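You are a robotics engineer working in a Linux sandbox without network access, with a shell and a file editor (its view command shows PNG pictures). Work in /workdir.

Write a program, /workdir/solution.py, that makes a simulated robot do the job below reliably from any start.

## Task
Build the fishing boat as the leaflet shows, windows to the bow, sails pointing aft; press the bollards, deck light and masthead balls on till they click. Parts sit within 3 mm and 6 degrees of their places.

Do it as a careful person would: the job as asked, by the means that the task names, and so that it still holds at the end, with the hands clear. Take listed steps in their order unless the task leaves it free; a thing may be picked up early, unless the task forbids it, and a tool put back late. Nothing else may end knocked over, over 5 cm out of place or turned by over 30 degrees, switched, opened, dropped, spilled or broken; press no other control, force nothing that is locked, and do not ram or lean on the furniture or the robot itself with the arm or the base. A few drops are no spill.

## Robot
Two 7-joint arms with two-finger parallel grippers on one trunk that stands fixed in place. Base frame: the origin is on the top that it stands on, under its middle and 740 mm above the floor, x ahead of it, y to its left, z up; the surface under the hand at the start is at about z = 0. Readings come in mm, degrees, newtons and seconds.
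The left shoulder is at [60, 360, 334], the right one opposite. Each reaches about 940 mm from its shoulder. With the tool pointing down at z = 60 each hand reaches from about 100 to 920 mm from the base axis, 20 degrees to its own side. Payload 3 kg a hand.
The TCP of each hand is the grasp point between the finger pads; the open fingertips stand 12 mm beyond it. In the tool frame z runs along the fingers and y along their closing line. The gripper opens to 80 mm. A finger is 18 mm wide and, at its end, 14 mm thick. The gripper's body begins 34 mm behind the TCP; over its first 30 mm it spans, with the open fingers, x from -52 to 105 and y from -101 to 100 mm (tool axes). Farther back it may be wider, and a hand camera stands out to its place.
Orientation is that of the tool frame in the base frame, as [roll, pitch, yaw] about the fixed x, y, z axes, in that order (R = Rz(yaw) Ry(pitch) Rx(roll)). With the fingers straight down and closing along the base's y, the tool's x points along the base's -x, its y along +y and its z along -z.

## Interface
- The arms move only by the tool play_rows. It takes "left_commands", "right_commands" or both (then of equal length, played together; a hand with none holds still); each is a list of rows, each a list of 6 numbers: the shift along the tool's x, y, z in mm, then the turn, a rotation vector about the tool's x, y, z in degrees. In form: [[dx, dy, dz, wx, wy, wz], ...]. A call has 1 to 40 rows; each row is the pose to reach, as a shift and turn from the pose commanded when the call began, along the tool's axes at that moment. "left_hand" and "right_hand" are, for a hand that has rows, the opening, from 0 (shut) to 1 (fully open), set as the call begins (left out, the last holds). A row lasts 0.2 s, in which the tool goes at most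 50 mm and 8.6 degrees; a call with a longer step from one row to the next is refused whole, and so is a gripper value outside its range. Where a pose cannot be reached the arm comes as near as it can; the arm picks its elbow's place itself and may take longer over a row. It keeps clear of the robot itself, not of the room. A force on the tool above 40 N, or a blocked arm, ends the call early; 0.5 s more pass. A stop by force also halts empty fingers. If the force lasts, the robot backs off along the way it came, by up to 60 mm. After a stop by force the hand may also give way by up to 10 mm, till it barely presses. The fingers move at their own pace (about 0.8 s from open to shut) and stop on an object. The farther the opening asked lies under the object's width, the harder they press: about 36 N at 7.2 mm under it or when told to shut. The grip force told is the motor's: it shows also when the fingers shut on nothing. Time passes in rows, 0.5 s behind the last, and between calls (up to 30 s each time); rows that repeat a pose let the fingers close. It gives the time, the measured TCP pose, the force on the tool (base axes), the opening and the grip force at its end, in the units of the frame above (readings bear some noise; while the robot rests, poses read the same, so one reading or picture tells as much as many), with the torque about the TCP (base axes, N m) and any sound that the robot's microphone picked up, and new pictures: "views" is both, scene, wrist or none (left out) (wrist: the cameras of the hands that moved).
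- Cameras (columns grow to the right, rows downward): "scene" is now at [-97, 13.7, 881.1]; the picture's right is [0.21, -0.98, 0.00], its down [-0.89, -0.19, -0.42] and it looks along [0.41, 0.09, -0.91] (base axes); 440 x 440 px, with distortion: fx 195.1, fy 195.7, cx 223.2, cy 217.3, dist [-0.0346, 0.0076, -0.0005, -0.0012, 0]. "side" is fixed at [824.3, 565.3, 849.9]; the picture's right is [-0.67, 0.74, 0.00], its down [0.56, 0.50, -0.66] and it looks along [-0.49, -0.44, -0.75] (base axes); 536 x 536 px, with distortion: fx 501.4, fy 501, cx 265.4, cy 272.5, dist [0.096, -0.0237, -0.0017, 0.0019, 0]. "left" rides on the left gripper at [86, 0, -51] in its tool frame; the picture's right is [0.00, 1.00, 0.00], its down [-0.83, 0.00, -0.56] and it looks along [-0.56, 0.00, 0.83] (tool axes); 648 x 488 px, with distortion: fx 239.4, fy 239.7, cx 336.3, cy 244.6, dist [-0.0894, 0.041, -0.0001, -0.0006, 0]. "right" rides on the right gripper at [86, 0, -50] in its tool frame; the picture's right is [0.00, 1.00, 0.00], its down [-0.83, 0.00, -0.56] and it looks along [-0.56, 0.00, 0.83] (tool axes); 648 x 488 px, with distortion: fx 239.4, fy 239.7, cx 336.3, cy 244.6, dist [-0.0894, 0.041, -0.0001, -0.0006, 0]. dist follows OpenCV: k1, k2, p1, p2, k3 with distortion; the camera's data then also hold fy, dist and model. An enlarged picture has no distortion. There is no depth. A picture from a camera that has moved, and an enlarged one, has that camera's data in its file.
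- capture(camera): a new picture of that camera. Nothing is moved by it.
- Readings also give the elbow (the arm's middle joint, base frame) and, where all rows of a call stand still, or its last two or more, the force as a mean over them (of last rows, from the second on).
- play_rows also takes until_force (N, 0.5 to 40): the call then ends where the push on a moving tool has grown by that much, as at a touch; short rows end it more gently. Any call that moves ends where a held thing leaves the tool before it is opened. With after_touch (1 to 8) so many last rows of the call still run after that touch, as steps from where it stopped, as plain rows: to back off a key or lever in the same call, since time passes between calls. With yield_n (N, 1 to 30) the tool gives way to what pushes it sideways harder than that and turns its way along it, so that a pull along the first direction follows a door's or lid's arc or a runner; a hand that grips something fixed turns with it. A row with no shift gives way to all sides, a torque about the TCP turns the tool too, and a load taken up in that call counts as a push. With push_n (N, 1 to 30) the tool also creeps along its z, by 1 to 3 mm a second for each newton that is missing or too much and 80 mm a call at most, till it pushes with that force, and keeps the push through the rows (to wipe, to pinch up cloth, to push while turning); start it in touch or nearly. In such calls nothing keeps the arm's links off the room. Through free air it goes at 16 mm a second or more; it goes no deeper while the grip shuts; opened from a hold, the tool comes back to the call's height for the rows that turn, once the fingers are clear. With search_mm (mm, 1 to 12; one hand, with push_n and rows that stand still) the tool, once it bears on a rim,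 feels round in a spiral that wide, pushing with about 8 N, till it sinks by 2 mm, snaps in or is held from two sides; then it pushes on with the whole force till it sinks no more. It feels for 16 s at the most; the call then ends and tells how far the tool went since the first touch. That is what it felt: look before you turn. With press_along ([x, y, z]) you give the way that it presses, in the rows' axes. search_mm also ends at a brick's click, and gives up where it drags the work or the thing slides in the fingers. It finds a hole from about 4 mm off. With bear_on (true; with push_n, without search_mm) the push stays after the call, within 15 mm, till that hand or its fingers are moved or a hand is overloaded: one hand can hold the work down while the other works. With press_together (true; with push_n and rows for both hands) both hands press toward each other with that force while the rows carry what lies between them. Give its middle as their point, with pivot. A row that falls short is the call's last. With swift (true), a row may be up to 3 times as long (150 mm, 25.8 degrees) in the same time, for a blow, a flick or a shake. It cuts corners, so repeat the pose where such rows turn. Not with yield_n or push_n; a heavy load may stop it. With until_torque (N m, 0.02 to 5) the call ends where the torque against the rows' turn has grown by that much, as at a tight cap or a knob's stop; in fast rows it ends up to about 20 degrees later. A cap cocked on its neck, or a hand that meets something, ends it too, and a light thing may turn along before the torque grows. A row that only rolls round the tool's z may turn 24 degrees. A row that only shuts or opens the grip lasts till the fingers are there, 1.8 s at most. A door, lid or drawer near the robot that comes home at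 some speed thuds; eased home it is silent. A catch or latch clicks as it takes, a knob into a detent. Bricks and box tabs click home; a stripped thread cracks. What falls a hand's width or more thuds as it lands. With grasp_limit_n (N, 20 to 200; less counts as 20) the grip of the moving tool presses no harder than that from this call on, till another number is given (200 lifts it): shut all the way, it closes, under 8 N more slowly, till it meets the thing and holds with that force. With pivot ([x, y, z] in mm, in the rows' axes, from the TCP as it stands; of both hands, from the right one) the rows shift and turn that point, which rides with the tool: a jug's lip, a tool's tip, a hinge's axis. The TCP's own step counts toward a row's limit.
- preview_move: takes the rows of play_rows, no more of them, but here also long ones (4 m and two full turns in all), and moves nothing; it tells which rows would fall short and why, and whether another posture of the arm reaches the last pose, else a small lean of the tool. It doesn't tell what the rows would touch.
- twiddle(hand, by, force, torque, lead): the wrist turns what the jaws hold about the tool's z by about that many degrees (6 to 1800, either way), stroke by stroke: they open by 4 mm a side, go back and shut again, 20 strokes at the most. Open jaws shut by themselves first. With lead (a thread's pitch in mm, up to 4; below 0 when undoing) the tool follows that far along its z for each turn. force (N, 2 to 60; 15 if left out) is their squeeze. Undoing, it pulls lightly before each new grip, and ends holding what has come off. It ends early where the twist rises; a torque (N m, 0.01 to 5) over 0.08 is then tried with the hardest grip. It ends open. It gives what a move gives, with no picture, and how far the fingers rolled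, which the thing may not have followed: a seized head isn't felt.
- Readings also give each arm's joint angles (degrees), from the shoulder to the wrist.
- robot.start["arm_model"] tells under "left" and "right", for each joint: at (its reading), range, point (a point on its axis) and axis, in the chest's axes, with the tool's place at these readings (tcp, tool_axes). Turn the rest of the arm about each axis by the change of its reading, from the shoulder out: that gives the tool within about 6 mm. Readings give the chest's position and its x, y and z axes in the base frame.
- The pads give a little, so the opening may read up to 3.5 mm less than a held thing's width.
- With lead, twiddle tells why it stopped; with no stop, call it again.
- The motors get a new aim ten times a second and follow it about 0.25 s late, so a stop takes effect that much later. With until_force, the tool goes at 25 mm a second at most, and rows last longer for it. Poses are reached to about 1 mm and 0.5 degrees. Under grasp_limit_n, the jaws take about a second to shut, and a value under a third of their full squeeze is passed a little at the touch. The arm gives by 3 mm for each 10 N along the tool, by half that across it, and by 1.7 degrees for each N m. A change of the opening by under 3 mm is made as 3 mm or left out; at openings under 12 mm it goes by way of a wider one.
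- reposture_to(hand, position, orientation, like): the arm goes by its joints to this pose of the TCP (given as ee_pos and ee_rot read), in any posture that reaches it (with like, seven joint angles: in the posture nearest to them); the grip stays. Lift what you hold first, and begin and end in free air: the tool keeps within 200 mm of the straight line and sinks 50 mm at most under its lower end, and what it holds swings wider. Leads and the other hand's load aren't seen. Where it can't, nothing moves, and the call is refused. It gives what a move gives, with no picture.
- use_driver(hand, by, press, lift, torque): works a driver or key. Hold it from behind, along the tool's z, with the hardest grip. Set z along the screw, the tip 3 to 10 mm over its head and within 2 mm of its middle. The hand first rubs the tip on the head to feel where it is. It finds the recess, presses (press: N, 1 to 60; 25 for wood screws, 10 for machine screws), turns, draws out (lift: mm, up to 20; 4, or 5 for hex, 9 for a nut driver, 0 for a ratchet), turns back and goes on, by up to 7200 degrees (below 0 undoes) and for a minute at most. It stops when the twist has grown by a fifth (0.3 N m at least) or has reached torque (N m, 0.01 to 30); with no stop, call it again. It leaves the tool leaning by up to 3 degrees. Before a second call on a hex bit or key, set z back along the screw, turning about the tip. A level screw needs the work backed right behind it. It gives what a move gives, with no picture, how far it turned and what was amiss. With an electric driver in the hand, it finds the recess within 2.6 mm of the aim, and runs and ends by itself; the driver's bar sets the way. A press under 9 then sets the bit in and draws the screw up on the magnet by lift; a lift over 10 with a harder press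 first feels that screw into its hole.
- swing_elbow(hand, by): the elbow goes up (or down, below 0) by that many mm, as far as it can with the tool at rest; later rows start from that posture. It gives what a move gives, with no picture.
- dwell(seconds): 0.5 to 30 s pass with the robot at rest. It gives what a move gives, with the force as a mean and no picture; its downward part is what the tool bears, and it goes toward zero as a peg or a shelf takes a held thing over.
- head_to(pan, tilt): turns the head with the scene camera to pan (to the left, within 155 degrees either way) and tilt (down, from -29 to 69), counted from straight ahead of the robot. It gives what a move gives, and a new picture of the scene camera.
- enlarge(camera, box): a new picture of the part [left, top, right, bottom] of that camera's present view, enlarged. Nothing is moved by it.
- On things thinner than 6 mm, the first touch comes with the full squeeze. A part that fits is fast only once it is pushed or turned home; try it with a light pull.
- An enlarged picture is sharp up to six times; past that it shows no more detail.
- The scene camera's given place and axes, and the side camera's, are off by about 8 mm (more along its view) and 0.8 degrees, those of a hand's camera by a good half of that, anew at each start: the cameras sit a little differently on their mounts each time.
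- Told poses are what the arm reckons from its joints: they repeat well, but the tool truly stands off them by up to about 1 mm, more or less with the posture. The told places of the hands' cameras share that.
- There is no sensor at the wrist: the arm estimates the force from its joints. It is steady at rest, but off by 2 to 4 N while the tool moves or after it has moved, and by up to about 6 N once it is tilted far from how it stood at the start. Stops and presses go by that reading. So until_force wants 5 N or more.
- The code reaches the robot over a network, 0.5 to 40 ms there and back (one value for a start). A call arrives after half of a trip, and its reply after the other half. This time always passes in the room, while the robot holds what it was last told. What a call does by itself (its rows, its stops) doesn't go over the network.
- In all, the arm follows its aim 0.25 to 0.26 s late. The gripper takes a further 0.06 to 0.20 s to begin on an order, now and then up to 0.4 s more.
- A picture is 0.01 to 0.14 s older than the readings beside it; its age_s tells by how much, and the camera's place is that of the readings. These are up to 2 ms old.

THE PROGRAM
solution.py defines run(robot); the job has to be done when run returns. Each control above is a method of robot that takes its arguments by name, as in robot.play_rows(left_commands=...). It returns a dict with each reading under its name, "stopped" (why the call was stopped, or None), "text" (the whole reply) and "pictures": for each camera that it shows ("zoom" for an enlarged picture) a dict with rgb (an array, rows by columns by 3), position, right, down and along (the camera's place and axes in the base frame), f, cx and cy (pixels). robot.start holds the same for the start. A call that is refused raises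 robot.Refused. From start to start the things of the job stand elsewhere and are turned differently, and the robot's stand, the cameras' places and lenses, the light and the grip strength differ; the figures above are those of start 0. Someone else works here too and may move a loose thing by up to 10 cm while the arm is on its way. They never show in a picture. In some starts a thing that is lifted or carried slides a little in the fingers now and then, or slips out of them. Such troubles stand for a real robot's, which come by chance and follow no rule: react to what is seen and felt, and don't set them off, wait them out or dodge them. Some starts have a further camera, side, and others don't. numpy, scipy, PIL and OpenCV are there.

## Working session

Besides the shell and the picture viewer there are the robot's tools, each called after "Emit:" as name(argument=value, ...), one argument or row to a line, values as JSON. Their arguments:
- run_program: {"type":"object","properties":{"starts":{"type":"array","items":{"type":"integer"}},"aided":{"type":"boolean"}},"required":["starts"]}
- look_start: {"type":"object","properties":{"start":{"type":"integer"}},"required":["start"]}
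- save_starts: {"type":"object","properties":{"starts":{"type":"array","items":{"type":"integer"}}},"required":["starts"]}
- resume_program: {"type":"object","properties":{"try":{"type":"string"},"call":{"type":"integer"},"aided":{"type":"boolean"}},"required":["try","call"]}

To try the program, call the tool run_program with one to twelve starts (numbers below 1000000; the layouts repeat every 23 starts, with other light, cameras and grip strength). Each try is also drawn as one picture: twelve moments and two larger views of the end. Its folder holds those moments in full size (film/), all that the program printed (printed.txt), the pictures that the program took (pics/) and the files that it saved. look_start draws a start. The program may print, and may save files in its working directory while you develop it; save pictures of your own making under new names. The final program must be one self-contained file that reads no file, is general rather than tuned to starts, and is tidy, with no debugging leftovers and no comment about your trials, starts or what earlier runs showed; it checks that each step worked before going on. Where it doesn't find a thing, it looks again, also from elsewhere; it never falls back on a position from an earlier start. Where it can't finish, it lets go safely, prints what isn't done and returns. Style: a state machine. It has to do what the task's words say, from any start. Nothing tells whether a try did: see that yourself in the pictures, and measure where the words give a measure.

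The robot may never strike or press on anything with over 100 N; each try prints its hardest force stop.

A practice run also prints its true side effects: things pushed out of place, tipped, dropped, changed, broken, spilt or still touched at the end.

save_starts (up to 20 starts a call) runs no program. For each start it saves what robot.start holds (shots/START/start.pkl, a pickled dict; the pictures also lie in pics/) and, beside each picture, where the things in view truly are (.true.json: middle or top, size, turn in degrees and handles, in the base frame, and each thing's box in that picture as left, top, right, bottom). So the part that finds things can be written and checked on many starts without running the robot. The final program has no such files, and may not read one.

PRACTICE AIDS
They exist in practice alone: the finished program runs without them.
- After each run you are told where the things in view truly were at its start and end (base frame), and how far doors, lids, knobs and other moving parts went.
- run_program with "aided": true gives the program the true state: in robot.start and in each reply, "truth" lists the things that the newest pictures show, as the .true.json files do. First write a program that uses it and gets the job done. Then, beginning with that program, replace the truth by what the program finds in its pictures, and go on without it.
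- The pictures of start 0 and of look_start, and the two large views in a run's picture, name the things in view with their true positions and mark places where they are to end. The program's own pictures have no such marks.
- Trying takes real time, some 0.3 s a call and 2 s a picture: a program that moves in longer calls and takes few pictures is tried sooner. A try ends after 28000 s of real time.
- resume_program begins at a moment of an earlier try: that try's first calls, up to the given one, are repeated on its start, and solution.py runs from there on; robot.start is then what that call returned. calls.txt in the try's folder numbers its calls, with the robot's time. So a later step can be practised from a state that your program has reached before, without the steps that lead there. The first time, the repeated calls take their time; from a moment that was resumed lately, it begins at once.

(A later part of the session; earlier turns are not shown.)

```bash
cd /workdir && cat src/c_vision.py src/d_kit.py
```

```text
# ---------------------------------------------------------------- fitting shapes to pictures


class View:
    """One picture with its camera. `told` is the camera's pose as reported, `pose` as calibrated."""

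    def __init__(self, picture, correction=np.eye(4)):
        self.rgb = np.ascontiguousarray(picture["rgb"])
        self.size = np.array(self.rgb.shape[1::-1])
        axes = np.array([picture["right"], picture["down"], picture["along"]], float).T
        self.told = frame(picture["position"], rotation=Rotation.from_matrix(axes).as_matrix())
        self.pose = self.told @ correction
        self.focal = np.array([picture["f"], picture.get("fy", picture["f"])], float)
        self.centre = np.array([picture["cx"], picture["cy"]], float) - 0.5
        self.dist = np.array(picture.get("dist", np.zeros(5)), float)
        self.screens = []
        self._tensors = {}

    def pixels(self, points):
        """Pixels of points given in the camera's axes."""
        flat = points[..., :2] / np.maximum(points[..., 2:], 1e-3)
        return flat * self._bulge(flat) * self.focal + self.centre

    def _bulge(self, flat):
        r2 = np.minimum(np.sum(flat ** 2, -1, keepdims=True), 5.0)
        return 1 + r2 * (self.dist[0] + r2 * (self.dist[1] + r2 * self.dist[4]))

    def project(self, points):
        """Pixels of points given in the base frame."""
        return self.pixels(carry(inverse(self.pose), points))

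    def rays(self, pixels):
        """Base-frame directions of pixels."""
        seen = flat = (np.asarray(pixels, float) - self.centre) / self.focal
        for _ in range(8):
            flat = seen / self._bulge(flat)
        return np.concatenate([flat, np.ones_like(flat[..., :1])], -1) @ self.pose[:3, :3].T

    def ground(self, pixels, z=0.0):
        """Where the rays through the pixels come down to the height z; far away where they don't."""
        rays = self.rays(pixels)
        return self.pose[:3, 3] + rays * (z - self.pose[2, 3]) / np.minimum(rays[..., 2:], -1e-3)

    def within(self, pixels, border=0):
        return np.all((pixels >= border) & (pixels <= self.size - 1 - border), -1)

    def colours(self, points):
        """The picture's colours at those of the base-frame points that it shows."""
        pixels = self.project(points)
        pixels = pixels[self.within(pixels)].round().astype(int)
        return self.rgb[pixels[:, 1], pixels[:, 0]].astype(float)

    def contrast(self, pixels, normals, blur):
        """How sharply the colour changes across the given lines, less how much it changes along them."""
        if blur not in self._tensors:
            tones = cv2.GaussianBlur(np.log(self.rgb.astype(np.float32) + 40), (0, 0), blur)
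            gx, gy = (cv2.Sobel(tones, cv2.CV_32F, *d, scale=blur / 8) for d in ((1, 0), (0, 1)))
            self._tensors[blur] = np.dstack([(gx * gx).sum(2), (gx * gy).sum(2), (gy * gy).sum(2)])
        t = cv2.remap(self._tensors[blur], pixels.astype(np.float32), None, cv2.INTER_LINEAR)
        nx, ny = normals[:, :1], normals[:, 1:]
        across = t[..., 0] * nx * nx + 2 * t[..., 1] * nx * ny + t[..., 2] * ny * ny
        return np.sqrt(np.maximum(across - 2 * (t[..., 0] + t[..., 2] - across), 0))


class Sight:
    """The visible edge points of a shape in one view. `relative` is the shape's pose in the camera's axes."""

    def __init__(self, view, shape, relative, limit=700):
        eye = inverse(relative)[:3, 3]
        chosen = shape.outline(eye)
        seen = carry(relative, shape.points[chosen])
        chosen = chosen[(seen[:, 2] > 20) & view.within(view.pixels(seen), 4)]
        chosen = chosen[~shape.hides(eye, shape.points[chosen])]
        for other, pose in view.screens:
            into = inverse(pose) @ view.pose
            chosen = chosen[~other.hides(into[:3, 3], carry(into @ relative, shape.points[chosen]), 0.4)]
        self.view = view
        self.chosen = chosen[::1 + len(chosen) // limit]
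        self.points = shape.points[self.chosen]
        self.pixels = self.at(relative)
        along = unit(view.pixels(carry(relative, self.points + 0.1 * shape.tangents[self.chosen])) - self.pixels)
        self.normals = along[:, ::-1] * [1, -1]

    def at(self, relative):
        return self.view.pixels(carry(relative, self.points))

    def edges(self, width):
        """For each point: how far along its normal the best edge lies, and how clear that edge is (0 to 1)."""
        offsets = span(width + 1, 0.5)
        probes = self.pixels[:, None] + offsets[:, None] * self.normals[:, None]
        strength = self.view.contrast(probes, self.normals, 1.0)
        left, mid, right = strength[:, :-2], strength[:, 1:-1], strength[:, 2:]
        clear = mid ** 2 / (mid ** 2 + FAINT_EDGE ** 2) * ((mid > left) & (mid >= right))
        best = np.argmax(clear * np.sqrt(np.sqrt(mid)) * np.exp(-(offsets[1:-1] / width) ** 2), 1)
        left, mid, right, clear = (a[np.arange(len(best)), best] for a in (left, mid, right, clear))
        between = np.clip(0.25 * (left - right) / np.minimum(left - 2 * mid + right, -1e-9), -0.5, 0.5)
        return offsets[1:-1][best] + between, clear


FAINT_EDGE = 0.02


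def search(view, shape, poses, shifts, blur=2.0):
    """The pose, out of `poses` each moved by each of `shifts`, whose edges match the picture best."""
    best, best_score = poses[0], -1.0
    to_camera = inverse(view.pose)
    moves = shifts @ to_camera[:3, :3].T
    for pose in poses:
        sight = Sight(view, shape, to_camera @ pose, 250)
        if len(sight.points) < 10:
            continue
        probes = view.pixels(carry(to_camera @ pose, sight.points)[:, None] + moves)
        strength = view.contrast(probes, sight.normals, blur)
        scores = (strength / (strength + 3 * FAINT_EDGE)).sum(0) / (len(sight.points) + 10)
        if scores.max() > best_score:
            best, best_score = shifted(pose, shifts[scores.argmax()]), scores.max()
    return best, best_score


def fit(pairs, relatives, spread, widths=(8, 5, 3, 2, 2), start=None):
    """Adjusts parameters until shapes lie on the pictures' edges.

    pairs: (view, shape); relatives(x): each shape's pose in its camera's axes; spread: how far from zero each
    parameter is expected. Returns the parameters and the share of edge points that were found in place.
    """
    spread = np.asarray(spread, float)
    x = np.zeros(len(spread)) if start is None else np.array(start, float)
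    share = 0.0
    for width in widths:
        sights = [Sight(view, shape, relative) for (view, shape), relative in zip(pairs, relatives(x))]
        used = [k for k, sight in enumerate(sights) if len(sight.points)]
        if sum(len(sight.points) for sight in sights) < 12:
            return x, 0.0
        offset, clear = (np.concatenate(c) for c in zip(*(sights[k].edges(width) for k in used)))

        def moved(y):
            poses = relatives(y)
            return np.concatenate([np.sum((sights[k].at(poses[k]) - sights[k].pixels) * sights[k].normals, 1)
                                   for k in used])

        slope = np.stack([moved(x + step) / 0.01 for step in 0.01 * np.eye(len(x))], 1)
        change = np.zeros(len(x))
        for _ in range(5):
            miss = offset - slope @ change
            weight = 0.05 * clear / (1 + (miss / (0.4 * width)) ** 2) ** 2
            change = np.linalg.solve((slope.T * weight) @ slope + np.diag(spread ** -2),
                                     (slope.T * weight) @ offset - x / spread ** 2)
        x = x + change
        share = float(np.mean((np.abs(offset - slope @ change) < 1.3) * clear))
    return x, share


def refine(views, shape, pose, spread, widths=(8, 5, 3, 2, 2), about=(0, 0, 0)):
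    """Fits a shape's pose to the views; spread: shift along, and turn about, the base axes at `about`."""
    pivot = frame(carry(pose, about))

    def moved(x):
        return pivot @ nudge(x) @ inverse(pivot) @ pose

    x, share = fit([(view, shape) for view in views],
                   lambda y: [inverse(view.pose) @ moved(y) for view in views],
                   np.maximum(spread, 1e-3), widths)
    return moved(x), share


# ---------------------------------------------------------------- the kit, and the leaflet's steps
# A part's own axes: z up from its underside, x towards the bow once it is fitted.

DECK = 62.0
DECK_WIDTHS = [(-180.8, 41.2), (-160, 44.9), (-140, 48.05), (-120, 50.55), (-100, 52.65), (-80, 54.3), (-60, 55.4),
               (-40, 56.1), (-20, 56.45), (0, 56.5), (20, 56.2), (40, 55.2), (60, 53.35), (80, 50.3), (100, 45.5),
               (120, 38.75), (140, 29.8), (160, 18.1), (170, 11.2), (182.6, 1.5)]
DECK_EDGE = np.array(DECK_WIDTHS + [(x, -y) for x, y in DECK_WIDTHS[::-1]])
RAIL_EDGE = DECK_EDGE * [1.009, 1.0] + np.sign(DECK_EDGE) * [0.0, 1.8]
FORE_MAST, AFT_MAST, WINCH_PEG, HOLD, SQUARE_POST, ROUND_POST, STERN_PEGS = 102.6, -135.6, 140.6, 31.6, -43, -90, -164.6
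RACK_TOP = 12.0


def peg(radius, bottom, top, x=0.0, y=0.0):
    return lathe([(radius, bottom), (radius, top - 0.9), (radius - 0.9, top)], x, y)


def hull_shape():
    solids = [lathe([(10.5, DECK), (10.5, 85)], FORE_MAST), lathe([(10.5, DECK), (10.5, 97)], AFT_MAST),
              peg(4, DECK, 80, WINCH_PEG), peg(4, DECK, 120, ROUND_POST), block(8, 8, DECK, 126, SQUARE_POST),
              peg(2.95, 126, 136, SQUARE_POST), peg(3, DECK, 71, STERN_PEGS, 26), peg(3, DECK, 71, STERN_PEGS, -26),
              block(79.6, 54, DECK, 69.5, HOLD)]
    marks = [circle(5.4, 85, FORE_MAST), circle(5.4, 97, AFT_MAST), prism(DECK_EDGE, 0, DECK)[1],
             prism(RAIL_EDGE, 0, DECK)[1], *(rectangle(34.4, 46.5, 69.5, HOLD + x) for x in (19, -19))]
    return Shape(solids, marks, [prism(RAIL_EDGE, 0, DECK), block(230, 110, 0, 10)])


def rack_shape():
    sockets = [lathe([(11, RACK_TOP), (11, 37)], x, 35) for x in (75, -75)]
    pegs = [lathe([(4.5, RACK_TOP), (4.5, 62)], x, -35) for x in (75, -40)]
    return Shape([block(210, 119.4, 0, RACK_TOP - 0.6), *sockets], plain=pegs, step=2)


def wheelhouse_shape():
    sides = [rectangle(15.6, 13, y, 9, 20)[:, [0, 2, 1]] for y in (23, -23)]
    front = [rectangle(11.5, 13, 20, y, 20)[:, [2, 0, 1]] for y in (-13.6, 0, 13.6)]
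    return Shape([block(40, 46, 0, 32)], [rectangle(8.9, 8.9, 32), *sides, *front])


def sail_shape(height, foot, head):
    web = plate([(-7, 6), (-foot, 7), (-head[0], head[1]), (-7, height - 2)], -1.5, 1.5)
    return Shape([lathe([(8, 0), (8, height)]), web], [circle(5.45, height)])


@dataclass(eq=False)
class Kind:
    """What parts of one make share."""

    shape: Shape
    colours: tuple = ()
    period: float = 0.0             # a turn that leaves it looking the same; 0: it is round
    widths: tuple = ()              # between the fingers when they close along its y and, if they can, its x
    holds: tuple = ()               # heights at which to grip it, the best first
    grippable: tuple = (0, 0)       # the heights between which the pads find a hold
    offsets: tuple = (0,)           # how far from its middle it may be gripped
    clicks: bool = False


def lamp(colour):
    return Kind(Shape([lathe([(6.5, 0), (6.5, 12), (4.6, 15.6), (1.5, 17)])], step=0.6), (colour,),
                widths=(13,), holds=(10.5,), grippable=(0, 12))


def fish_load(colour):
    return Kind(Shape([block(32, 44, 0, 24)], [rectangle(28.6, 40.6, 24)]), (colour, "white"), 180,
                (44, 32), (19, 22), (0, 24), (0, 6, -6))


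HULL = Kind(hull_shape(), ("wood",), 360)
RACK = Kind(rack_shape(), ("brown",), 360)
LEAFLET = Kind(Shape([plate([(0, 0), (153, 262), (156, 260), (4, 0)], -213, 213)],
                     plain=[plate([(4, 0), (156, 260), (200, 0)], -213, 213)], step=4, grain=6), ("white",), 360)
WINCH = Kind(Shape([lathe([(11, 0), (11, 3)]), lathe([(10.5, 3), (10.5, 19)]), lathe([(11, 19), (11, 22)])],
                   [circle(5.15, 22)]), ("moss",), widths=(22,), holds=(13, 16), grippable=(0, 22))
BOLLARD = Kind(Shape([lathe([(6.1, 0), (6.2, 8), (7.5, 16), (0.5, 18)])], step=0.6), ("black",),
               widths=(15,), holds=(11, 13), grippable=(0, 16), clicks=True)
DECKHOUSE = Kind(Shape([block(90, 54, 0, 26)], [rectangle(9, 9, 26, x) for x in (23.5, -23.5)]), ("white",), 180,
                 (54,), (20, 25), (0, 26), (8, -8, 0, 16, -16))
SMOKESTACK = Kind(Shape([lathe([(12.5, 0), (12.5, 46)]), lathe([(12.75, 27.5), (12.75, 37.6)])], [circle(4.8, 46)]),
                  ("black", "white"), widths=(25,), holds=(34, 40), grippable=(0, 46))
WHEELHOUSE = Kind(wheelhouse_shape(), ("yellow",), 360, (46, 40), (22, 28), (0, 32), (0, 8, -8))
ROOF = Kind(Shape([block(46, 58, 0, 8), peg(2.5, 8, 15, 0, 20.5), peg(2.5, 8, 15, 0, -20.5)], [rectangle(8.9, 8.9, 8)]),
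            ("red",), 180, (58, 46), (9,), (0, 8), (0, 8, -8))
DECK_LIGHT = Kind(Shape([lathe([(8, 0), (8, 15), (5.2, 19.1), (1.5, 20)])], [circle(4, 0)], step=0.6), ("gold",),
                  widths=(16,), holds=(11, 13), grippable=(0, 15), clicks=True)
MAST = Kind(Shape([lathe([(5, 0), (5, 130)]), peg(2.9, 130, 140)]), ("wood",),
            widths=(10,), holds=(112, 122), grippable=(0, 130))
COLLAR = Kind(Shape([peg(9.5, 0, 16)], [circle(6.3, 16)], step=0.6), ("gold",),
              widths=(19,), holds=(10,), grippable=(0, 16))
ORANGE_SAIL = Kind(sail_shape(85, 78, (43, 71)), ("orange",), 360, (16,), (76, 82), (0, 85))
WHITE_SAIL = Kind(sail_shape(72, 56, (31, 59.5)), ("white",), 360, (16,), (66, 72), (0, 72))
BALL = Kind(Shape([lathe([(7.4, 0), (7.4, 10.4), (5.7, 14.2), (2, 16.5)])], step=0.6), ("blue",),
            widths=(15,), holds=(10,), grippable=(0, 11), clicks=True)


@dataclass(eq=False)
class Step:
    """A part and its seat on the hull."""

    name: str
    kind: Kind
    seat: tuple                     # (x, y, z) of the part's underside, in the hull's axes
    slide: float                    # how far above its seat it meets the peg or socket
    racked: tuple = None            # where on the rack it is kept, for those that are
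    early: float = 0.0              # how far above its seat it may be let go, to slide down by itself


STEPS = [
    Step("winch drum", WINCH, (WINCH_PEG, 0, DECK), 18),
    Step("port bollard", BOLLARD, (STERN_PEGS, 26, DECK), 9),
    Step("starboard bollard", BOLLARD, (STERN_PEGS, -26, DECK), 9),
    Step("orange fish load", fish_load("orange"), (HOLD + 19, 0, DECK), 7.5),
    Step("teal fish load", fish_load("teal"), (HOLD - 19, 0, DECK), 7.5),
    Step("deckhouse", DECKHOUSE, ((SQUARE_POST + ROUND_POST) / 2, 0, DECK), 74),
    Step("smokestack", SMOKESTACK, (ROUND_POST, 0, 88), 32),
    Step("wheelhouse", WHEELHOUSE, (SQUARE_POST, 0, 88), 48),
    Step("cabin roof", ROOF, (SQUARE_POST, 0, 120), 16),
    Step("deck light", DECK_LIGHT, (SQUARE_POST, 0, 128), 8),
    Step("red side lamp", lamp("red"), (SQUARE_POST, 20.5, 128), 7),
    Step("green side lamp", lamp("green"), (SQUARE_POST, -20.5, 128), 7),
    Step("fore mast", MAST, (FORE_MAST, 0, DECK), 23, (75, 35, RACK_TOP)),
    Step("aft mast", MAST, (AFT_MAST, 0, DECK), 35, (-75, 35, RACK_TOP)),
    Step("mast collar", COLLAR, (FORE_MAST, 0, 85), 117, early=72),
    Step("orange sail", ORANGE_SAIL, (FORE_MAST, 0, 101), 101, (75, -35, RACK_TOP)),
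    Step("white sail", WHITE_SAIL, (AFT_MAST, 0, 97), 105, (-40, -35, RACK_TOP), early=4),
    Step("fore masthead ball", BALL, (FORE_MAST, 0, 192), 10),
    Step("aft masthead ball", BALL, (AFT_MAST, 0, 192), 10),
]
```

```bash
cd /workdir && cat src/e_arm.py src/f_world.py
```

```text
# ---------------------------------------------------------------- the arms' kinematics

UPPER_ARM = np.array([82.5, 0.0, 316.0])
FOREARM = np.array([-82.5, 0.0, 384.0])
WRIST_TO_TOOL = np.array([-88.0, 0.0, 207.0])
FINGERS_DOWN = np.diag([-1.0, 1.0, -1.0])
CAMERA_MOUNT = frame([86, 0, -51], rotation=spin([0, -34, 0]) @ spin([0, 0, 90]))
TOOL = 6
FINGERTIP = 12.0

# The right arm as rods of spheres: link, the rod's two ends in that link's axes, radius, room that it must keep.
ARM_RODS = [
    (0, (0, 0, -190), (0, 0, -120), 60, 0), (0, (0, -10, -80), (0, -78, 0), 58, 0),
    (1, (0, 78, 0), (0, 10, 80), 58, 0), (1, (0, 0, 120), (0, 0, 190), 58, 8),
    (2, (0, 0, 215), (35, 20, 270), 58, 10), (2, (82, 20, 316), (82, 62, 316), 56, 10),
    (3, (0, -20, 0), (0, -62, 0), 56, 10), (3, (-40, -25, 45), (-82, 0, 100), 58, 10),
    (4, (0, 0, -250), (0, 10, -210), 58, 10), (4, (0, 50, -185), (0, 55, -175), 45, 10),
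    (4, (0, 76, -150), (0, 94, -45), 34, 10), (4, (0, 45, 0), (0, 82, 0), 50, 10),
    (5, (0, 0, 0), (-45, 0, 0), 50, 8), (5, (-88, 0, -42), (-88, 0, 25), 47, 8),
    (6, (0, 0, -145), (0, 0, -130), 46, 6), (6, (0, 50, -122), (0, 70, -118), 20, 4),
    (6, (-12, -40, -127), (-9, -66, -123), 24, 6), (6, (12, -40, -127), (9, -66, -123), 24, 6),
    (6, (0, -80, -98), (0, 80, -98), 23, 3), (6, (0, -81, -76), (0, 81, -76), 23, 3),
    (6, (0, -82, -55), (0, 82, -55), 21, 2), (6, (-10, -93, -42), (-10, 93, -42), 8, 2),
    (6, (10, -93, -42), (10, 93, -42), 8, 2), (6, (-42, -10, -50), (-42, 10, -50), 12, 2),
    (6, (-40, 0, -60), (-40, 0, -72), 18, 2), (6, (35, 0, -97), (72, 0, -70), 10, 4),
    (6, (87, -4, -55), (87, 4, -55), 21, 4),
]
# One finger's spheres (x, y from the pad's face, z, radius).
FINGER_SPHERES = np.array([(x, y, z, 3) for x in (-6, 0, 6) for y in (3, 11) for z in (-3, 3, 9)]
                          + [(x, y, z, 6.5) for x in (-4, 4) for y, z in ((12, -9), (16, -16), (19, -23), (19, -30))])


def finger_shape():
    """One finger as its camera sees it, the pad's face at y = 0."""
    side = [(8.8, -5.1), (8.8, 8.7), (7.9, 10.8), (5.8, 11.7)]
    outline = side + [(-x, z) for x, z in side[::-1]]
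    stem = np.array([rectangle(18, 7.3, -5.1, 0, 11.9), rectangle(21, 13.7, -22.4, 0, 18.9),
                     rectangle(21, 13.7, -35, 0, 18.9)])
    return Shape([plate(outline, 0, 9.5)], plain=[plate(outline, 9.5, 14.3), stem], step=0.5)


FINGER = finger_shape()
PALM = Shape(plain=[block(40, 202, -120, -34)])


def finger_poses(opening):
    return [frame(yaw=yaw) @ frame([0, opening / 2, 0]) for yaw in (0, 180)]


def turns(axis, degrees):
    """Rotation matrices about the y (1) or z (2) axis for an array of angles."""
    angle = np.radians(degrees)
    out = np.zeros(angle.shape + (3, 3))
    a, b = (axis + 1) % 3, (axis + 2) % 3
    out[..., axis, axis] = 1
    out[..., a, a] = out[..., b, b] = np.cos(angle)
    out[..., b, a], out[..., a, b] = np.sin(angle), -np.sin(angle)
    return out


def tool_pose(xyz, yaw, tilt=0.0):
    """The tool with its fingers down, turned about the vertical; a positive tilt lifts its camera."""
    return frame(xyz, yaw) @ frame(rotation=FINGERS_DOWN @ spin([0, tilt, 0]))


class Arm:
    """Forward and inverse kinematics of one arm; joint angles in degrees, one posture to a row."""

    def __init__(self, name, start):
        model = start["arm_model"][name]
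        self.name = name
        self.side = np.sign(model["axis"][0][2])
        self.shoulder = np.round(np.add(start["chest position"], model["point"][0]))
        self.low, self.high = np.array(model["range"], float).T
        self.spheres = np.array([
            (link, *(centre * [1, self.side, 1]), radius, room) for link, a, b, radius, room in ARM_RODS
            for centre in np.linspace(a, b, 1 + math.ceil(math.dist(a, b) / (0.9 * radius)))])

    def hand_spheres(self, opening):
        """Rows of (link, x, y, z, radius, room to keep) for the hand with its fingers."""
        fingers = [np.c_[np.full(len(FINGER_SPHERES), TOOL), carry(pose, FINGER_SPHERES[:, :3]),
                         FINGER_SPHERES[:, 3], np.ones(len(FINGER_SPHERES))] for pose in finger_poses(opening)]
        return np.concatenate([self.spheres[self.spheres[:, 0] == TOOL], *fingers])

    def body_spheres(self, opening):
        return np.concatenate([self.spheres[self.spheres[:, 0] < TOOL], self.hand_spheres(opening)])

    def centres(self, q, spheres):
        """Where the spheres are (n, spheres, 3) in the postures q."""
        axes, origins = self.links(q)
        out = np.empty((len(axes), len(spheres), 3))
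        for k in range(7):
            own = spheres[:, 0] == k
            out[:, own] = spheres[own, 1:4] @ axes[:, k].transpose(0, 2, 1) + origins[:, k, None]
        return out

    def links(self, q):
        """Axes (n, 7, 3, 3) and origins (n, 7, 3) of the links behind the seven joints; the last is the tool."""
        q = np.atleast_2d(q)
        axes = [turns(2, self.side * q[:, 0])]
        for k in range(1, 7):
            axes.append(axes[-1] @ (turns(1, q[:, k]) if k % 2 else turns(2, self.side * q[:, k])))
        shoulder = np.tile(self.shoulder, (len(q), 1))
        elbow = shoulder + axes[2] @ UPPER_ARM
        wrist = elbow + axes[3] @ FOREARM
        origins = [shoulder, shoulder, shoulder, elbow, wrist, wrist, wrist + axes[5] @ WRIST_TO_TOOL]
        return np.stack(axes, 1), np.stack(origins, 1)

    def tool(self, q):
        axes, origins = self.links(q)
        return frame(origins[0, 6], rotation=axes[0, 6])

    def slack(self, q):
        """How far the joint nearest to an end is from it."""
        return np.minimum(q - self.low, self.high - q).min(-1)

    def postures(self, poses, step=4.0):
        """All postures for the tool poses, the last joint taken in steps: (index of the pose, posture)."""
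        last = np.arange(self.low[6] + step, self.high[6], step)
        index = np.repeat(np.arange(len(poses)), len(last))
        q7 = np.tile(last, len(poses))
        axes6 = poses[index, :3, :3] @ turns(2, -self.side * q7)
        reach = poses[index, :3, 3] - axes6 @ WRIST_TO_TOOL - self.shoulder
        upper, fore = np.linalg.norm(UPPER_ARM), np.linalg.norm(FOREARM)
        crook = math.degrees(math.atan2(UPPER_ARM[0], UPPER_ARM[2]) - math.atan2(FOREARM[0], FOREARM[2]))
        with np.errstate(invalid="ignore"):
            q4 = crook + np.degrees(np.arccos((np.sum(reach ** 2, 1) - upper ** 2 - fore ** 2) / (2 * upper * fore)))
            in4 = turns(1, -q4) @ UPPER_ARM + FOREARM
            in6 = np.einsum("nij,ni->nj", axes6, reach)
            roll = np.degrees(np.arcsin(-in6[:, 1] / in4[:, 0]))
        found = []
        for q5 in (roll, wrap(180 - roll)):
            q6 = np.degrees(np.arctan2(in4[:, 0] * np.cos(np.radians(q5)), in4[:, 2]) - np.arctan2(in6[:, 0], in6[:, 2]))
            axes3 = axes6 @ turns(1, -q6) @ turns(2, -q5) @ turns(1, -q4)
            for way in (1, -1):
                q1 = np.degrees(np.arctan2(way * axes3[:, 1, 2], way * axes3[:, 0, 2]))
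                q2 = way * np.degrees(np.arccos(np.clip(axes3[:, 2, 2], -1, 1)))
                q3 = np.degrees(np.arctan2(way * axes3[:, 2, 1], -way * axes3[:, 2, 0]))
                found.append(np.c_[self.side * q1, q2, self.side * q3, q4, self.side * q5, wrap(q6 - 70) + 70, q7])
        found = np.concatenate(found)
        possible = self.slack(found) > 0
        return np.tile(index, 4)[possible], found[possible]

    def follow(self, q, poses):
        """The postures that the least joint motion leads to, from q to nearby poses; NaN where there is none."""
        q = np.array(q, float, ndmin=2)
        for _ in range(5):
            axes, origins = self.links(q)
            tool = origins[:, 6]
            spins = np.stack([axes[:, k, :, 1] if k % 2 else self.side * axes[:, k, :, 2] for k in range(7)], 1)
            jacobian = np.concatenate([np.cross(spins, tool[:, None] - origins), 200 * spins], 2).transpose(0, 2, 1)
            miss = np.c_[poses[..., :3, 3] - tool,
                         100 * np.cross(axes[:, 6], poses[..., :3, :3], axisa=-2, axisb=-2).sum(1)]
            damped = jacobian @ jacobian.transpose(0, 2, 1) + 25 * np.eye(6)
            q = q + np.degrees(np.einsum("nij,ni->nj", jacobian, np.linalg.solve(damped, miss[..., None])[..., 0]))
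        q[~(np.linalg.norm(miss, axis=1) < 1.0)] = np.nan
        return q


# ---------------------------------------------------------------- what stands in the arms' way

TRAVEL_ROOM = 20.0                                      # kept free round a travelling arm
LEVERS = np.array([11, 11, 8, 9, 4, 4, 1.8])            # about how many mm a degree of each joint moves the hand


@dataclass(eq=False)
class Thing:
    """Something in the scene. `local` is its pose on its parent, or None while its place is unknown."""

    kind: Kind
    local: np.ndarray = None
    parent: "Thing" = None

    @property
    def shape(self):
        return self.kind.shape

    @property
    def pose(self):
        if self.parent is None or self.local is None:
            return self.local
        return None if self.parent.pose is None else self.parent.pose @ self.local

    def put(self, pose, parent=None):
        self.local, self.parent = pose if parent is None else inverse(parent.pose) @ pose, parent


def fixture(solids, pose=np.eye(4)):
    return Thing(Kind(Shape(plain=solids, grain=5)), pose)


def separation(a, a_radii, b, b_radii):
    """The gaps (n, i, j) between two sets of spheres whose centres are (n, i, 3) and (n or 1, j, 3)."""
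    squares = np.sum(a ** 2, -1)[:, :, None] + np.sum(b ** 2, -1)[:, None] - 2 * a @ b.transpose(0, 2, 1)
    return np.sqrt(np.maximum(squares, 0)) - a_radii[:, None] - b_radii


class World:
    """The robot, the room and the things on the table, as far as they are known."""

    def __init__(self, start):
        self.arms = [Arm(name, start) for name in ("right", "left")]
        self.postures, self.openings = {}, {}
        head = np.asarray(start["pictures"]["scene"]["position"], float)
        post = np.array([circle(22, 100, count=12), circle(40, head[2], head[0], head[1], count=12)])
        self.bases = {arm: fixture([lathe([(74, 0), (70, 70), (58, 140)]), block(165, 194, 0, 20, -72),
                                    block(150, 150, 0, 85, -55)], frame(arm.shoulder * [1, 1, 0])) for arm in self.arms}
        self.fixtures = [*self.bases.values(),
                         fixture([lathe([(50, 0), (50, 45), (36, 88)]), block(170, 60, 84, 110, -9), post]),
                         fixture([block(160, 160, -80, 80)], frame(head))]
        self.hull, self.rack, self.leaflet = Thing(HULL), Thing(RACK), Thing(LEAFLET)
        self.parts = {step: Thing(step.kind) for step in STEPS}
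        self.clutter = []
        self.table = np.array([[-100.0, -700.0], [800.0, 700.0]])    # its near right and far left corners

    def things(self, skip=()):
        every = [*self.fixtures, *self.clutter, self.hull, self.rack, self.leaflet, *self.parts.values()]
        return [thing for thing in every if thing not in skip and thing.pose is not None]

    def other(self, arm):
        return self.arms[1 - self.arms.index(arm)]

    def on_table(self, points, inset=0.0):
        return np.all((points[..., :2] > self.table[0] + inset) & (points[..., :2] < self.table[1] - inset), -1)

    def hidden(self, eye, points, margin=0.0, skip=()):
        """Which points the things and the arms hide from the eye."""
        hidden = np.zeros(len(points), bool)
        for thing in self.things(skip):
            into = inverse(thing.pose)
            hidden[~hidden] = thing.shape.hides(carry(into, eye), carry(into, points[~hidden]), margin)
        return hidden

    def behind_arms(self, eye, points, arms):
        """Which points those arms, as they stand, hide from the eye."""
        hidden = np.zeros(len(points), bool)
        for arm in arms:
            spheres = arm.body_spheres(self.openings[arm])
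            to = arm.centres(self.postures[arm], spheres)[0] - eye
            outside = np.linalg.norm(to, axis=1) > spheres[:, 4] + 2
            to, radii = to[outside], spheres[outside, 4] + 2
            along = np.clip(unit(points - eye) @ to.T, 0, np.linalg.norm(points - eye, axis=1)[:, None])
            hidden |= np.any(np.sum(to ** 2, 1) - along ** 2 < radii ** 2, 1)
        return hidden

    def room(self, centres, radii, skip=()):
        """The gap from each sphere to the table, the walls at its far and left edges, and the things."""
        points, radii = centres.reshape(-1, 3), np.broadcast_to(radii, centres.shape[:-1]).ravel()
        room = np.minimum(points[:, 2], (self.table[1] - points[:, :2]).min(1))
        reach = radii + TRAVEL_ROOM
        lowest = points[:, 2] - reach
        for thing in self.things(skip):
            pose = thing.pose
            near = np.flatnonzero(lowest < carry(pose, thing.shape.corners)[:, 2].max())
            if len(near):
                found = thing.shape.distance(carry(inverse(pose), points[near]), reach[near])
                room[near] = np.minimum(room[near], found)
        return np.minimum(room - radii, TRAVEL_ROOM).reshape(centres.shape[:-1])

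    def hand_room(self, arm, poses, opening, skip=()):
        """The room that the hand alone has at each of the tool poses; below 0 it would touch."""
        spheres = arm.hand_spheres(opening)
        centres = spheres[:, 1:4] @ poses[:, :3, :3].transpose(0, 2, 1) + poses[:, None, :3, 3]
        return self.room(centres, spheres[:, 4] + spheres[:, 5], skip).min(1)

    def arm_room(self, arm, q, spheres, skip=(), idle=None):
        """The room that the spheres have in each posture, the other arm as it stands or in the posture `idle`."""
        link, radii = spheres[:, 0], spheres[:, 4] + spheres[:, 5]
        centres = arm.centres(q, spheres)
        room = np.full(centres.shape[:2], TRAVEL_ROOM)
        room[:, link > 1] = self.room(centres[:, link > 1], radii[link > 1], skip)
        other = self.other(arm)
        bulk = other.spheres[other.spheres[:, 4] > 15]
        beside = other.centres(self.postures[other] if idle is None else idle, bulk)
        big = (spheres[:, 4] > 6) | (spheres[:, 5] == 0)
        room = np.minimum(room.min(1), separation(centres[:, big], radii[big], beside, bulk[:, 4] + 15).min((1, 2)))
        upper, fore, hand = link < 3, link == 4, big & (link == TOOL)
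        wrist = big & (link > 3) & ((link > 4) | (spheres[:, 3] > -100))
        folds = [(self.table[1, 1] - centres[:, link < 2, 1] - radii[link < 2]).min(1),
                 separation(centres[:, wrist], radii[wrist], centres[:, upper], spheres[upper, 4]).min((1, 2)),
                 separation(centres[:, hand], spheres[hand, 4], centres[:, fore], spheres[fore, 4] - 4).min((1, 2))]
        folds = np.min(folds, 0)
        return np.where(folds < 0, np.minimum(folds, room), room)


def find_route(world, arm, goal, spheres, skip=()):
    """Postures that lead from where the arm stands to the goal, straight in the joints; None if none are found."""
    ends = np.array([world.postures[arm], goal])
    tools = np.array([arm.tool(q) for q in ends])
    end_room = world.arm_room(arm, ends, spheres, skip)
    random = np.random.default_rng(0)

    def passable(q):
        away = np.linalg.norm(arm.links(q)[1][:, TOOL, None] - tools[:, :3, 3], axis=2)
        needed = np.minimum((end_room - 1.5 + 0.15 * away).min(1), TRAVEL_ROOM - 1.5)
        return world.arm_room(arm, q, spheres, skip) >= needed

    def clear(a, b):
        line = np.linspace(a, b, 3 + int(np.abs(a - b) @ LEVERS / 25))
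        return passable(line[2::5]).all() and passable(line).all()

    def detours(count, scatter):
        near = []
        for q, tool in zip(ends, tools):
            moves = random.normal(0, scatter, (count, 3)) + np.linspace(0, 240, count + 1)[1:, None] * UP
            q = np.tile(q, (count, 1))
            for share in (0.25, 0.5, 0.75, 1.0):
                q = arm.follow(q, np.array([shifted(tool, share * move) for move in moves]))
            near.append(q[arm.slack(q) > 2])
        pool = np.concatenate([ends, *near])
        a, b = pool[random.integers(len(pool), size=(2, 2 * count))]
        mixed = a + (b - a) * random.random(a.shape).round(1) + random.normal(0, scatter / 4, a.shape)
        found = np.concatenate([*near, np.clip(mixed, arm.low + 5, arm.high - 5)])
        return found[passable(found)]

    nodes, tried = ends, {}
    for count, scatter in ((0, 0), (5, 0), (12, 40), (20, 80), (30, 120), (40, 160)):
        if count:
            nodes = np.concatenate([nodes, detours(count, scatter)])
        apart = np.abs(nodes[:, None] - nodes)
        cost = 25 + apart.max(2) + apart @ LEVERS / 20
        for (a, b), usable in tried.items():
            cost[a, b] *= usable
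        for _ in range(150):
            before = dijkstra(cost, indices=1, return_predecessors=True)[1]
            if before[0] < 0:
                break
            path = [0]
            while path[-1] != 1:
                path.append(before[path[-1]])
            for a, b in itertools.pairwise(path):
                if (a, b) not in tried:
                    tried[a, b] = tried[b, a] = clear(nodes[a], nodes[b])
                if not tried[a, b]:
                    cost[a, b] = cost[b, a] = 0
                    break
            else:
                return nodes[path[1:]]
    return None
```

```bash
cd /workdir && cat src/g_plan.py src/h_hand.py dev/lib.py dev/t8.py build.py mont.py
```

```text
# ---------------------------------------------------------------- choosing hand, grip and postures

APPROACH = 70.0         # an empty hand comes and goes along its fingers, this far
HOVER = 25.0            # a held part waits this high over its peg
PICK_PLAY, RELEASE_PLAY = 12.0, 7.0     # how much wider than the part the fingers open
TILTS = (0, 15, -15, 28, -28, 40, -40, 50, -50, 62, -62, 75, -75, 90, -90, 105)


@dataclass
class Reach:
    """A tool pose that an arm can take, with the posture from which it goes there in a straight line."""

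    arm: Arm
    cost: float
    index: int
    pose: np.ndarray
    posture: np.ndarray


@dataclass
class Transfer:
    """How to take a part from where it is to a target. `grip` is the tool's pose in the part's axes."""

    cost: float
    grip: np.ndarray
    width: float
    pick: Reach
    place: Reach
    idle: np.ndarray


def likenesses(kind):
    """The turns that leave a part looking the same."""
    return np.array([frame(yaw=yaw) for yaw in np.arange(0, 360, kind.period or 15)])


def moved(poses, shifts):
    out = poses.copy()
    out[:, :3, 3] += shifts
    return out


def slant(poses):
    """How far from straight down the fingers point."""
    return np.degrees(np.arccos(np.clip(-poses[..., 2, 2], -1, 1)))


def awkwardness(arm, q):
    tight = np.maximum(25 - np.minimum(q - arm.low, arm.high - q), 0)
    return (np.sum(tight ** 2, -1) / 200 + np.maximum(60 - q[..., 3], 0) / 6
            + np.abs(q[..., 2]) / 45 + np.abs(q[..., 4]) / 70)


class Planner:
    """Finds reaches and transfers that keep clear of the world and of postures that the robot has turned down."""

    def __init__(self, world):
        self.world = world
        self.refused = {arm: np.zeros((0, 7)) for arm in world.arms}

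    def refuse(self, reach):
        self.refused[reach.arm] = np.vstack([self.refused[reach.arm], reach.posture])

    def rests(self, arm):
        """Postures with the hand drawn up out of the way, the best first."""
        q = np.array([(turn, lean, 0, 105, 0, 75 - lean, -45) for turn in (0, -40, 25, -80, 50)
                      for lean in (-45, -25, -5)], float)
        bulk = arm.spheres[arm.spheres[:, 0] > 1]
        return q[self.world.room(arm.centres(q, bulk), bulk[:, 4] + bulk[:, 5]).min(1) >= TRAVEL_ROOM]

    def hand_costs(self, arm, poses, lines, opening, skip):
        """For each tool pose, what its lack of room costs; infinite if the hand can't get in or out."""
        room = self.world.hand_room(arm, poses, opening, skip)
        cost = np.where(room >= 0, 0.0, np.inf)
        for line in lines:
            for share in np.linspace(0, 1, 2 + int(np.linalg.norm(line[0]) / 14))[1:]:
                alive = np.flatnonzero(np.isfinite(cost))
                if len(alive):
                    room = self.world.hand_room(arm, moved(poses[alive], share * line[alive]), opening, skip)
                    cost[alive] = np.maximum(cost[alive], np.where(room >= 0, 0.4 * (8 - room), np.inf))
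        return cost

    def reach(self, arm, poses, costs, lines, opening, skip=(), idle=None, near=None, limit=np.inf):
        """The cheapest of the tool poses from which the arm can follow each of the lines (shifts of the tool).

        The Reach holds the posture at the far end of the first line.
        """
        lines = [np.broadcast_to(line, (len(poses), 3)) for line in lines]
        usable = np.flatnonzero(costs < limit)
        index, q = arm.postures(poses[usable])
        index = usable[index]
        near = self.world.postures[arm] if near is None else near
        cost = costs[index] + awkwardness(arm, q) + np.abs(q - near).max(1) / 120
        tried = np.unique(index)
        if len(tried):
            extra = np.zeros(len(poses))
            extra[tried] = self.hand_costs(arm, poses[tried], [line[tried] for line in lines], opening, skip)
            cost += extra[index]
        order = np.flatnonzero((cost < limit) & (arm.slack(q) > 5))
        order = order[np.argsort(cost[order])]
        order = np.r_[order[:24], order[24::1 + len(order) // 400]]
        spheres = arm.spheres[arm.spheres[:, 4] > 15]
        for chunk in np.split(order, range(24, len(order), 100)):
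            room = self.world.arm_room(arm, q[chunk], spheres, skip, idle) if len(chunk) else np.zeros(0)
            chunk, room = chunk[room >= 0], room[room >= 0]
            ends = []
            for line in lines:
                at = q[chunk]
                for share in np.linspace(0, 1, 2 + int(np.linalg.norm(line[0]) / 30))[1:] if len(chunk) else ():
                    ahead = arm.follow(at, moved(poses[index[chunk]], share * line[index[chunk]]))
                    smooth = (np.abs(ahead - at).max(1) < 16) & (arm.slack(ahead) > 4)
                    at = np.where(smooth[:, None], ahead, at)
                    room = np.minimum(room, np.where(smooth, self.world.arm_room(arm, at, spheres, skip, idle), -1))
                ends.append(at)
            ends = ends[0] if ends else q[chunk]
            fresh = np.all(np.abs(ends[:, None] - self.refused[arm]).max(2) > 20, 1)
            total = np.where((room >= 0) & fresh, cost[chunk] + 0.15 * (TRAVEL_ROOM - room), np.inf)
            if np.isfinite(total).any():
                best = total.argmin()
                return Reach(arm, total[best], index[chunk[best]], poses[index[chunk[best]]], ends[best])
        return None

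    def viewpoint(self, arm, point, distance, slants=(10, 25, 40), skip=(), side=None):
        """A reach from which the hand's camera has the point in free view; `side` is the way to look from."""
        sight = CAMERA_MOUNT[:3, 3] + distance * CAMERA_MOUNT[:3, :3] @ unit([0, -0.1, 1])
        options = grid(np.array(slants, float), np.arange(0.0, 360, 20))
        poses = np.array([tool_pose(point, yaw, 28 - angle) @ frame(-sight) for angle, yaw in options])
        eyes = (poses @ CAMERA_MOUNT)[:, :3, 3]
        costs = np.abs(options[:, 0] - slants[0]) / 15
        if side is not None:
            costs += 4 * (1 - unit((eyes - point)[:, :2]) @ unit(side))
        for k, eye in enumerate(eyes):
            if self.world.hidden(eye, np.array([point], float), 6, skip)[0]:
                costs[k] += 10
        costs += TRAVEL_ROOM - self.world.hand_room(arm, poses, 80)
        return self.reach(arm, poses, costs, [], 80)

    @staticmethod
    def grips(kind, source):
        """The ways to grip a part that lies at `source`, cheapest first: (cost, grip, width, tool poses)."""
        floor = carry(source, kind.shape.corners)[:, 2].min()
        turned = source @ likenesses(kind)
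        found = []
        for (side, width), (rank, hold), offset, tilt, turn in itertools.product(
                enumerate(kind.widths), enumerate(kind.holds), kind.offsets, TILTS, range(0, int(kind.period) or 1, 180)):
            if turn and kind.period < 360:
                continue
            across = frame([0, 0, 0], 90 * side + turn) @ frame([offset, 0, 0])
            grip = across @ tool_pose([0, 0, hold], 0, tilt) @ frame([0, 0, -4])
            tools = turned @ grip
            level = (np.abs(tools[:, 2, 1]) < 0.1) & (slant(tools) < 92)
            if not level.any():
                continue
            first = np.flatnonzero(level)[np.argmin(slant(tools[level]))]
            lowest = carry(tools[first], [(x, 0, z) for x in (-9, 9) for z in (-5, FINGERTIP)])[:, 2].min()
            grip = frame(turned[first, 2, :3] * max(0.0, floor + 1.6 - lowest)) @ grip
            heights = np.arange(*kind.grippable, 0.5)
            on_pad = carry(inverse(grip) @ across, heights[:, None] * UP)
            overlap = 0.5 * np.sum((np.abs(on_pad[:, 0]) < 8) & (on_pad[:, 2] > -4.5) & (on_pad[:, 2] < 11))
            if overlap >= 5:
                level &= slant(tools) < slant(tools[first]) + 10
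                cost = (0.7 * rank + 0.3 * side + abs(offset) / 12 + max(0, 9 - overlap) / 2
                        + slant(tools[first]) / 9 + abs(tilt) / 30)
                found.append((cost, grip, width, (turned @ grip)[level]))
        return sorted(found, key=lambda option: option[0])

    def placing(self, arm, part, grip, width, targets, idle=None, near=None, limit=np.inf):
        """The best reach that puts the gripped part on one of the targets: (cost, pose, height of the way down)."""
        turns_ = likenesses(part.kind)
        poses = np.concatenate([pose @ turns_ @ grip for _, pose, _ in targets])
        costs = np.repeat([float(cost) for cost, _, _ in targets], len(turns_))
        costs[slant(poses) > 95] = np.inf
        down = np.repeat([height * UP for _, _, height in targets], len(turns_), 0)
        return self.reach(arm, poses, costs, [down, -APPROACH * poses[:, :3, 2]], width + RELEASE_PLAY, [part],
                          idle, near, limit)

    def transfer(self, part, lift, targets, arms=None):
        """The cheapest way to lift the part that high and bring it to one of the targets, or None."""
        best = None
        options = self.grips(part.kind, part.pose)
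        for choice in range(4):
            for cost, grip, width, tools in options:
                for arm in arms or self.world.arms:
                    rests = self.rests(self.world.other(arm))[::3]
                    spare = (best.cost if best else np.inf) - cost - 2 * choice
                    if choice >= len(rests) or spare < 1.5:
                        continue
                    pick = self.reach(arm, tools, np.zeros(len(tools)), [-APPROACH * tools[:, :3, 2], lift * UP],
                                      width + PICK_PLAY, [part], rests[choice], limit=spare)
                    place = pick and self.placing(arm, part, grip, width, targets, rests[choice], pick.posture,
                                                  spare - pick.cost)
                    if place and pick.cost + place.cost < spare:
                        best = Transfer(cost + 2 * choice + pick.cost + place.cost, grip, width, pick, place,
                                        rests[choice])
            if best and best.cost < 16:
                break
        return best

# ---------------------------------------------------------------- moving and looking


class Blocked(Exception):
    """A move could not be planned, was refused, or did not arrive."""


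class Hand:
    """One arm with its gripper and camera. Every reply of the robot keeps the world's postures up to date."""

    def __init__(self, robot, world, arm):
        self.robot, self.world, self.arm, self.name = robot, world, arm, arm.name
        self.correction = np.eye(4)     # from the camera's pose as told to its true one
        self.load = None                # the part held
        self.grip = None                # the tool's pose in that part's axes
        self.note(robot.start)
        self.mount = inverse(self.pose) @ View(robot.start["pictures"][self.name]).told
        self.lens = robot.start["pictures"][self.name]

    def note(self, reply):
        self.reply = reply
        turn = Rotation.from_euler("xyz", reply[f"{self.name}_ee_rot"], degrees=True)
        self.pose = frame(reply[f"{self.name}_ee_pos"], rotation=turn.as_matrix())
        self.world.postures[self.arm] = np.array(reply[f"{self.name}_joint angles"], float)
        self.world.openings[self.arm] = float(reply[f"{self.name}_grip_width"])
        if self.load:
            self.load.put(self.pose @ inverse(self.grip))
        return reply

    @property
    def opening(self):
        return self.world.openings[self.arm]

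    def call(self, control, **arguments):
        try:
            return getattr(self.robot, control)(**arguments)
        except self.robot.Refused as refusal:
            raise Blocked(str(refusal)) from refusal

    def spheres(self):
        """The arm with what it holds."""
        spheres = self.arm.body_spheres(self.opening)
        if not self.load:
            return spheres
        points = carry(inverse(self.grip), self.load.shape.surface(16))
        return np.concatenate([spheres, [(TOOL, *point, 1, 0) for point in points]])

    def travel(self, posture):
        """Goes to a posture along a route that keeps clear of the world."""
        if np.abs(posture - self.world.postures[self.arm]).max() < 1:
            return
        route = find_route(self.world, self.arm, posture, self.spheres(), [self.load])
        if route is None:
            raise Blocked(f"no free way for the {self.name} arm")
        for goal in route:
            start = self.world.postures[self.arm]
            for q in np.linspace(start, goal, 2 + int(np.abs(goal - start)[:6].max() / 50))[1:]:
                pose = self.arm.tool(q)
                reply = self.note(self.call(
                    "reposture_to", hand=self.name, position=pose[:3, 3].tolist(), like=q.tolist(),
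                    orientation=Rotation.from_matrix(pose[:3, :3]).as_euler("xyz", degrees=True).tolist()))
                if gap(self.pose, pose) > 8:
                    raise Blocked(f"the {self.name} arm stopped on its way: {reply['stopped']}")

    def rows(self, goal, step):
        way = inverse(self.pose) @ goal
        whole = np.r_[way[:3, 3], spin_of(way)]
        count = math.ceil(max(np.linalg.norm(whole[:3]) / step, np.linalg.norm(whole[3:]) / 6, 1))
        return np.linspace(0, whole, min(count, 40) + 1)[1:].tolist()

    def play(self, rows, opening=None, **options):
        options[f"{self.name}_commands"] = rows
        if opening is not None:
            options[f"{self.name}_hand"] = float(np.clip(opening / 80, 0, 1))
        return self.note(self.call("play_rows", **options))

    def glide(self, goal, step=20.0, opening=None, **options):
        """Goes in a straight line, `step` mm a row; tells whether it arrived."""
        self.play(self.rows(goal, step), opening, **options)
        return gap(self.pose, goal) < 2

    def can_glide(self, goal):
        reply = self.call("preview_move", **{f"{self.name}_commands": self.rows(goal, 20)})
        return f"{self.name} hand would fall short" not in reply

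    def set_opening(self, opening):
        if abs(opening - self.opening) > 1.5:
            self.play([[0.0] * 6], opening)

    def look(self, point=None, radius=None):
        """A picture: the camera's whole view, or the part of it within the radius of a base-frame point."""
        if point is None:
            picture = self.call("capture", camera=self.name)["pictures"][self.name]
        else:
            whole = View(self.lens)
            whole.pose = self.pose @ self.mount @ self.correction
            pixels = whole.project(point + radius * np.r_[np.eye(3), -np.eye(3)])
            size = whole.size * np.clip(np.max(np.ptp(pixels, axis=0) / whole.size), 1 / 6, 1)
            corner = np.clip((pixels.min(0) + pixels.max(0) - size) / 2, 0, whole.size - size)
            box = np.r_[corner, corner + size].round().astype(int).tolist()
            picture = self.call("enlarge", camera=self.name, box=box)["pictures"]["zoom"]
        view = View(picture, self.correction)
        view.tool = view.told @ inverse(self.mount)
        view.hand = [(PALM, view.tool), *((FINGER, view.tool @ pose) for pose in finger_poses(self.opening))]
        return view
import sys,pickle,json,glob,time,types
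sys.path.insert(0,'/workdir')
import build
from mont import mont
exec(compile(build.text(),'/workdir/solution.py','exec'))
np.set_printoptions(precision=1,suppress=True,linewidth=200)
def start_of(s): return pickle.load(open(f'/workdir/shots/{s}/start.pkl','rb'))
def truth_of(s):
    T={}
    for f in sorted(glob.glob(f'/workdir/shots/{s}/pics/*.true.json')):
        for t in json.load(open(f))['things']: T[(t['name'],tuple(t['centre']))]=t
    return list(T.values())
def draw(view,items,scale=1):
    im=cv2.resize(view.rgb[:,:,::-1],None,fx=scale,fy=scale,interpolation=cv2.INTER_CUBIC).copy()
    for shape,pose in items:
        s=Sight(view,shape,inverse(view.pose)@pose,3000)
        if not len(s.points): continue
        off,cl=s.edges(2)
        for p,o,c in zip(s.pixels,off,cl):
            cv2.circle(im,tuple(np.round(((p+.5)*scale-.5)*8).astype(int)),6,(0,255,0) if abs(o)<1.3 and c>.4 else (255,0,255),-1,cv2.LINE_AA,3)
    return im
from lib import *
st=start_of(0); W=World(st)
for a in W.arms: W.postures[a]=np.array(st[a.name+'_joint angles']); W.openings[a]=80
print(CAMERA_MOUNT)
W.table=np.array([[-100,-550],[770,650.]])
P=Planner(W)
for a in W.arms:
    print(P.rests(a), a.tool(P.rests(a)[0])[:3,3], len(a.body_spheres(80)))
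    print(W.arm_room(a,W.postures[a],a.body_spheres(80)),W.arm_room(a,P.rests(a),a.body_spheres(80)))
a=W.arms[0]
for q in ([11.7, 8.0, -7.3, 164.9, 160.6, 15.1, 21.6],[16,0,-11,150,100,40,23],[0,0,0,160,0,20,0],[0,0,0,90,0,120,0],[0,0,0,90,0,150,0],[0,0,0,90,0,175,0],[0,0,0,90,0,175,90],[0,0,0,90,0,-30,0]):
    print(q,W.arm_room(a,np.array(q,float),a.body_spheres(80)))
import glob,sys
src=[ '/workdir/src/head.py']+sorted(glob.glob('/workdir/src/[a-z]_*.py'))
def text(extra=()): return '\n'.join(open(f).read().rstrip('\n')+'\n' for f in src+list(extra))
if __name__=='__main__':
    open('/workdir/solution.py','w').write(text(sys.argv[1:]))
import sys, cv2, numpy as np
def mont(files, out, cols=3, scale=1.0):
    ims=[cv2.imread(f) if isinstance(f,str) else f for f in files]
    ims=[cv2.resize(i,None,fx=scale,fy=scale,interpolation=cv2.INTER_AREA if scale<1 else cv2.INTER_CUBIC) if scale!=1 else i for i in ims]
    h=max(i.shape[0] for i in ims); w=max(i.shape[1] for i in ims)
    rows=(len(ims)+cols-1)//cols
    M=np.zeros((rows*h,cols*w,3),np.uint8)
    for k,i in enumerate(ims):
        M[k//cols*h:k//cols*h+i.shape[0],k%cols*w:k%cols*w+i.shape[1]]=i
    cv2.imwrite(out,M)
if __name__=='__main__':
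    mont(sys.argv[4:],sys.argv[1],int(sys.argv[2]),float(sys.argv[3]))
```

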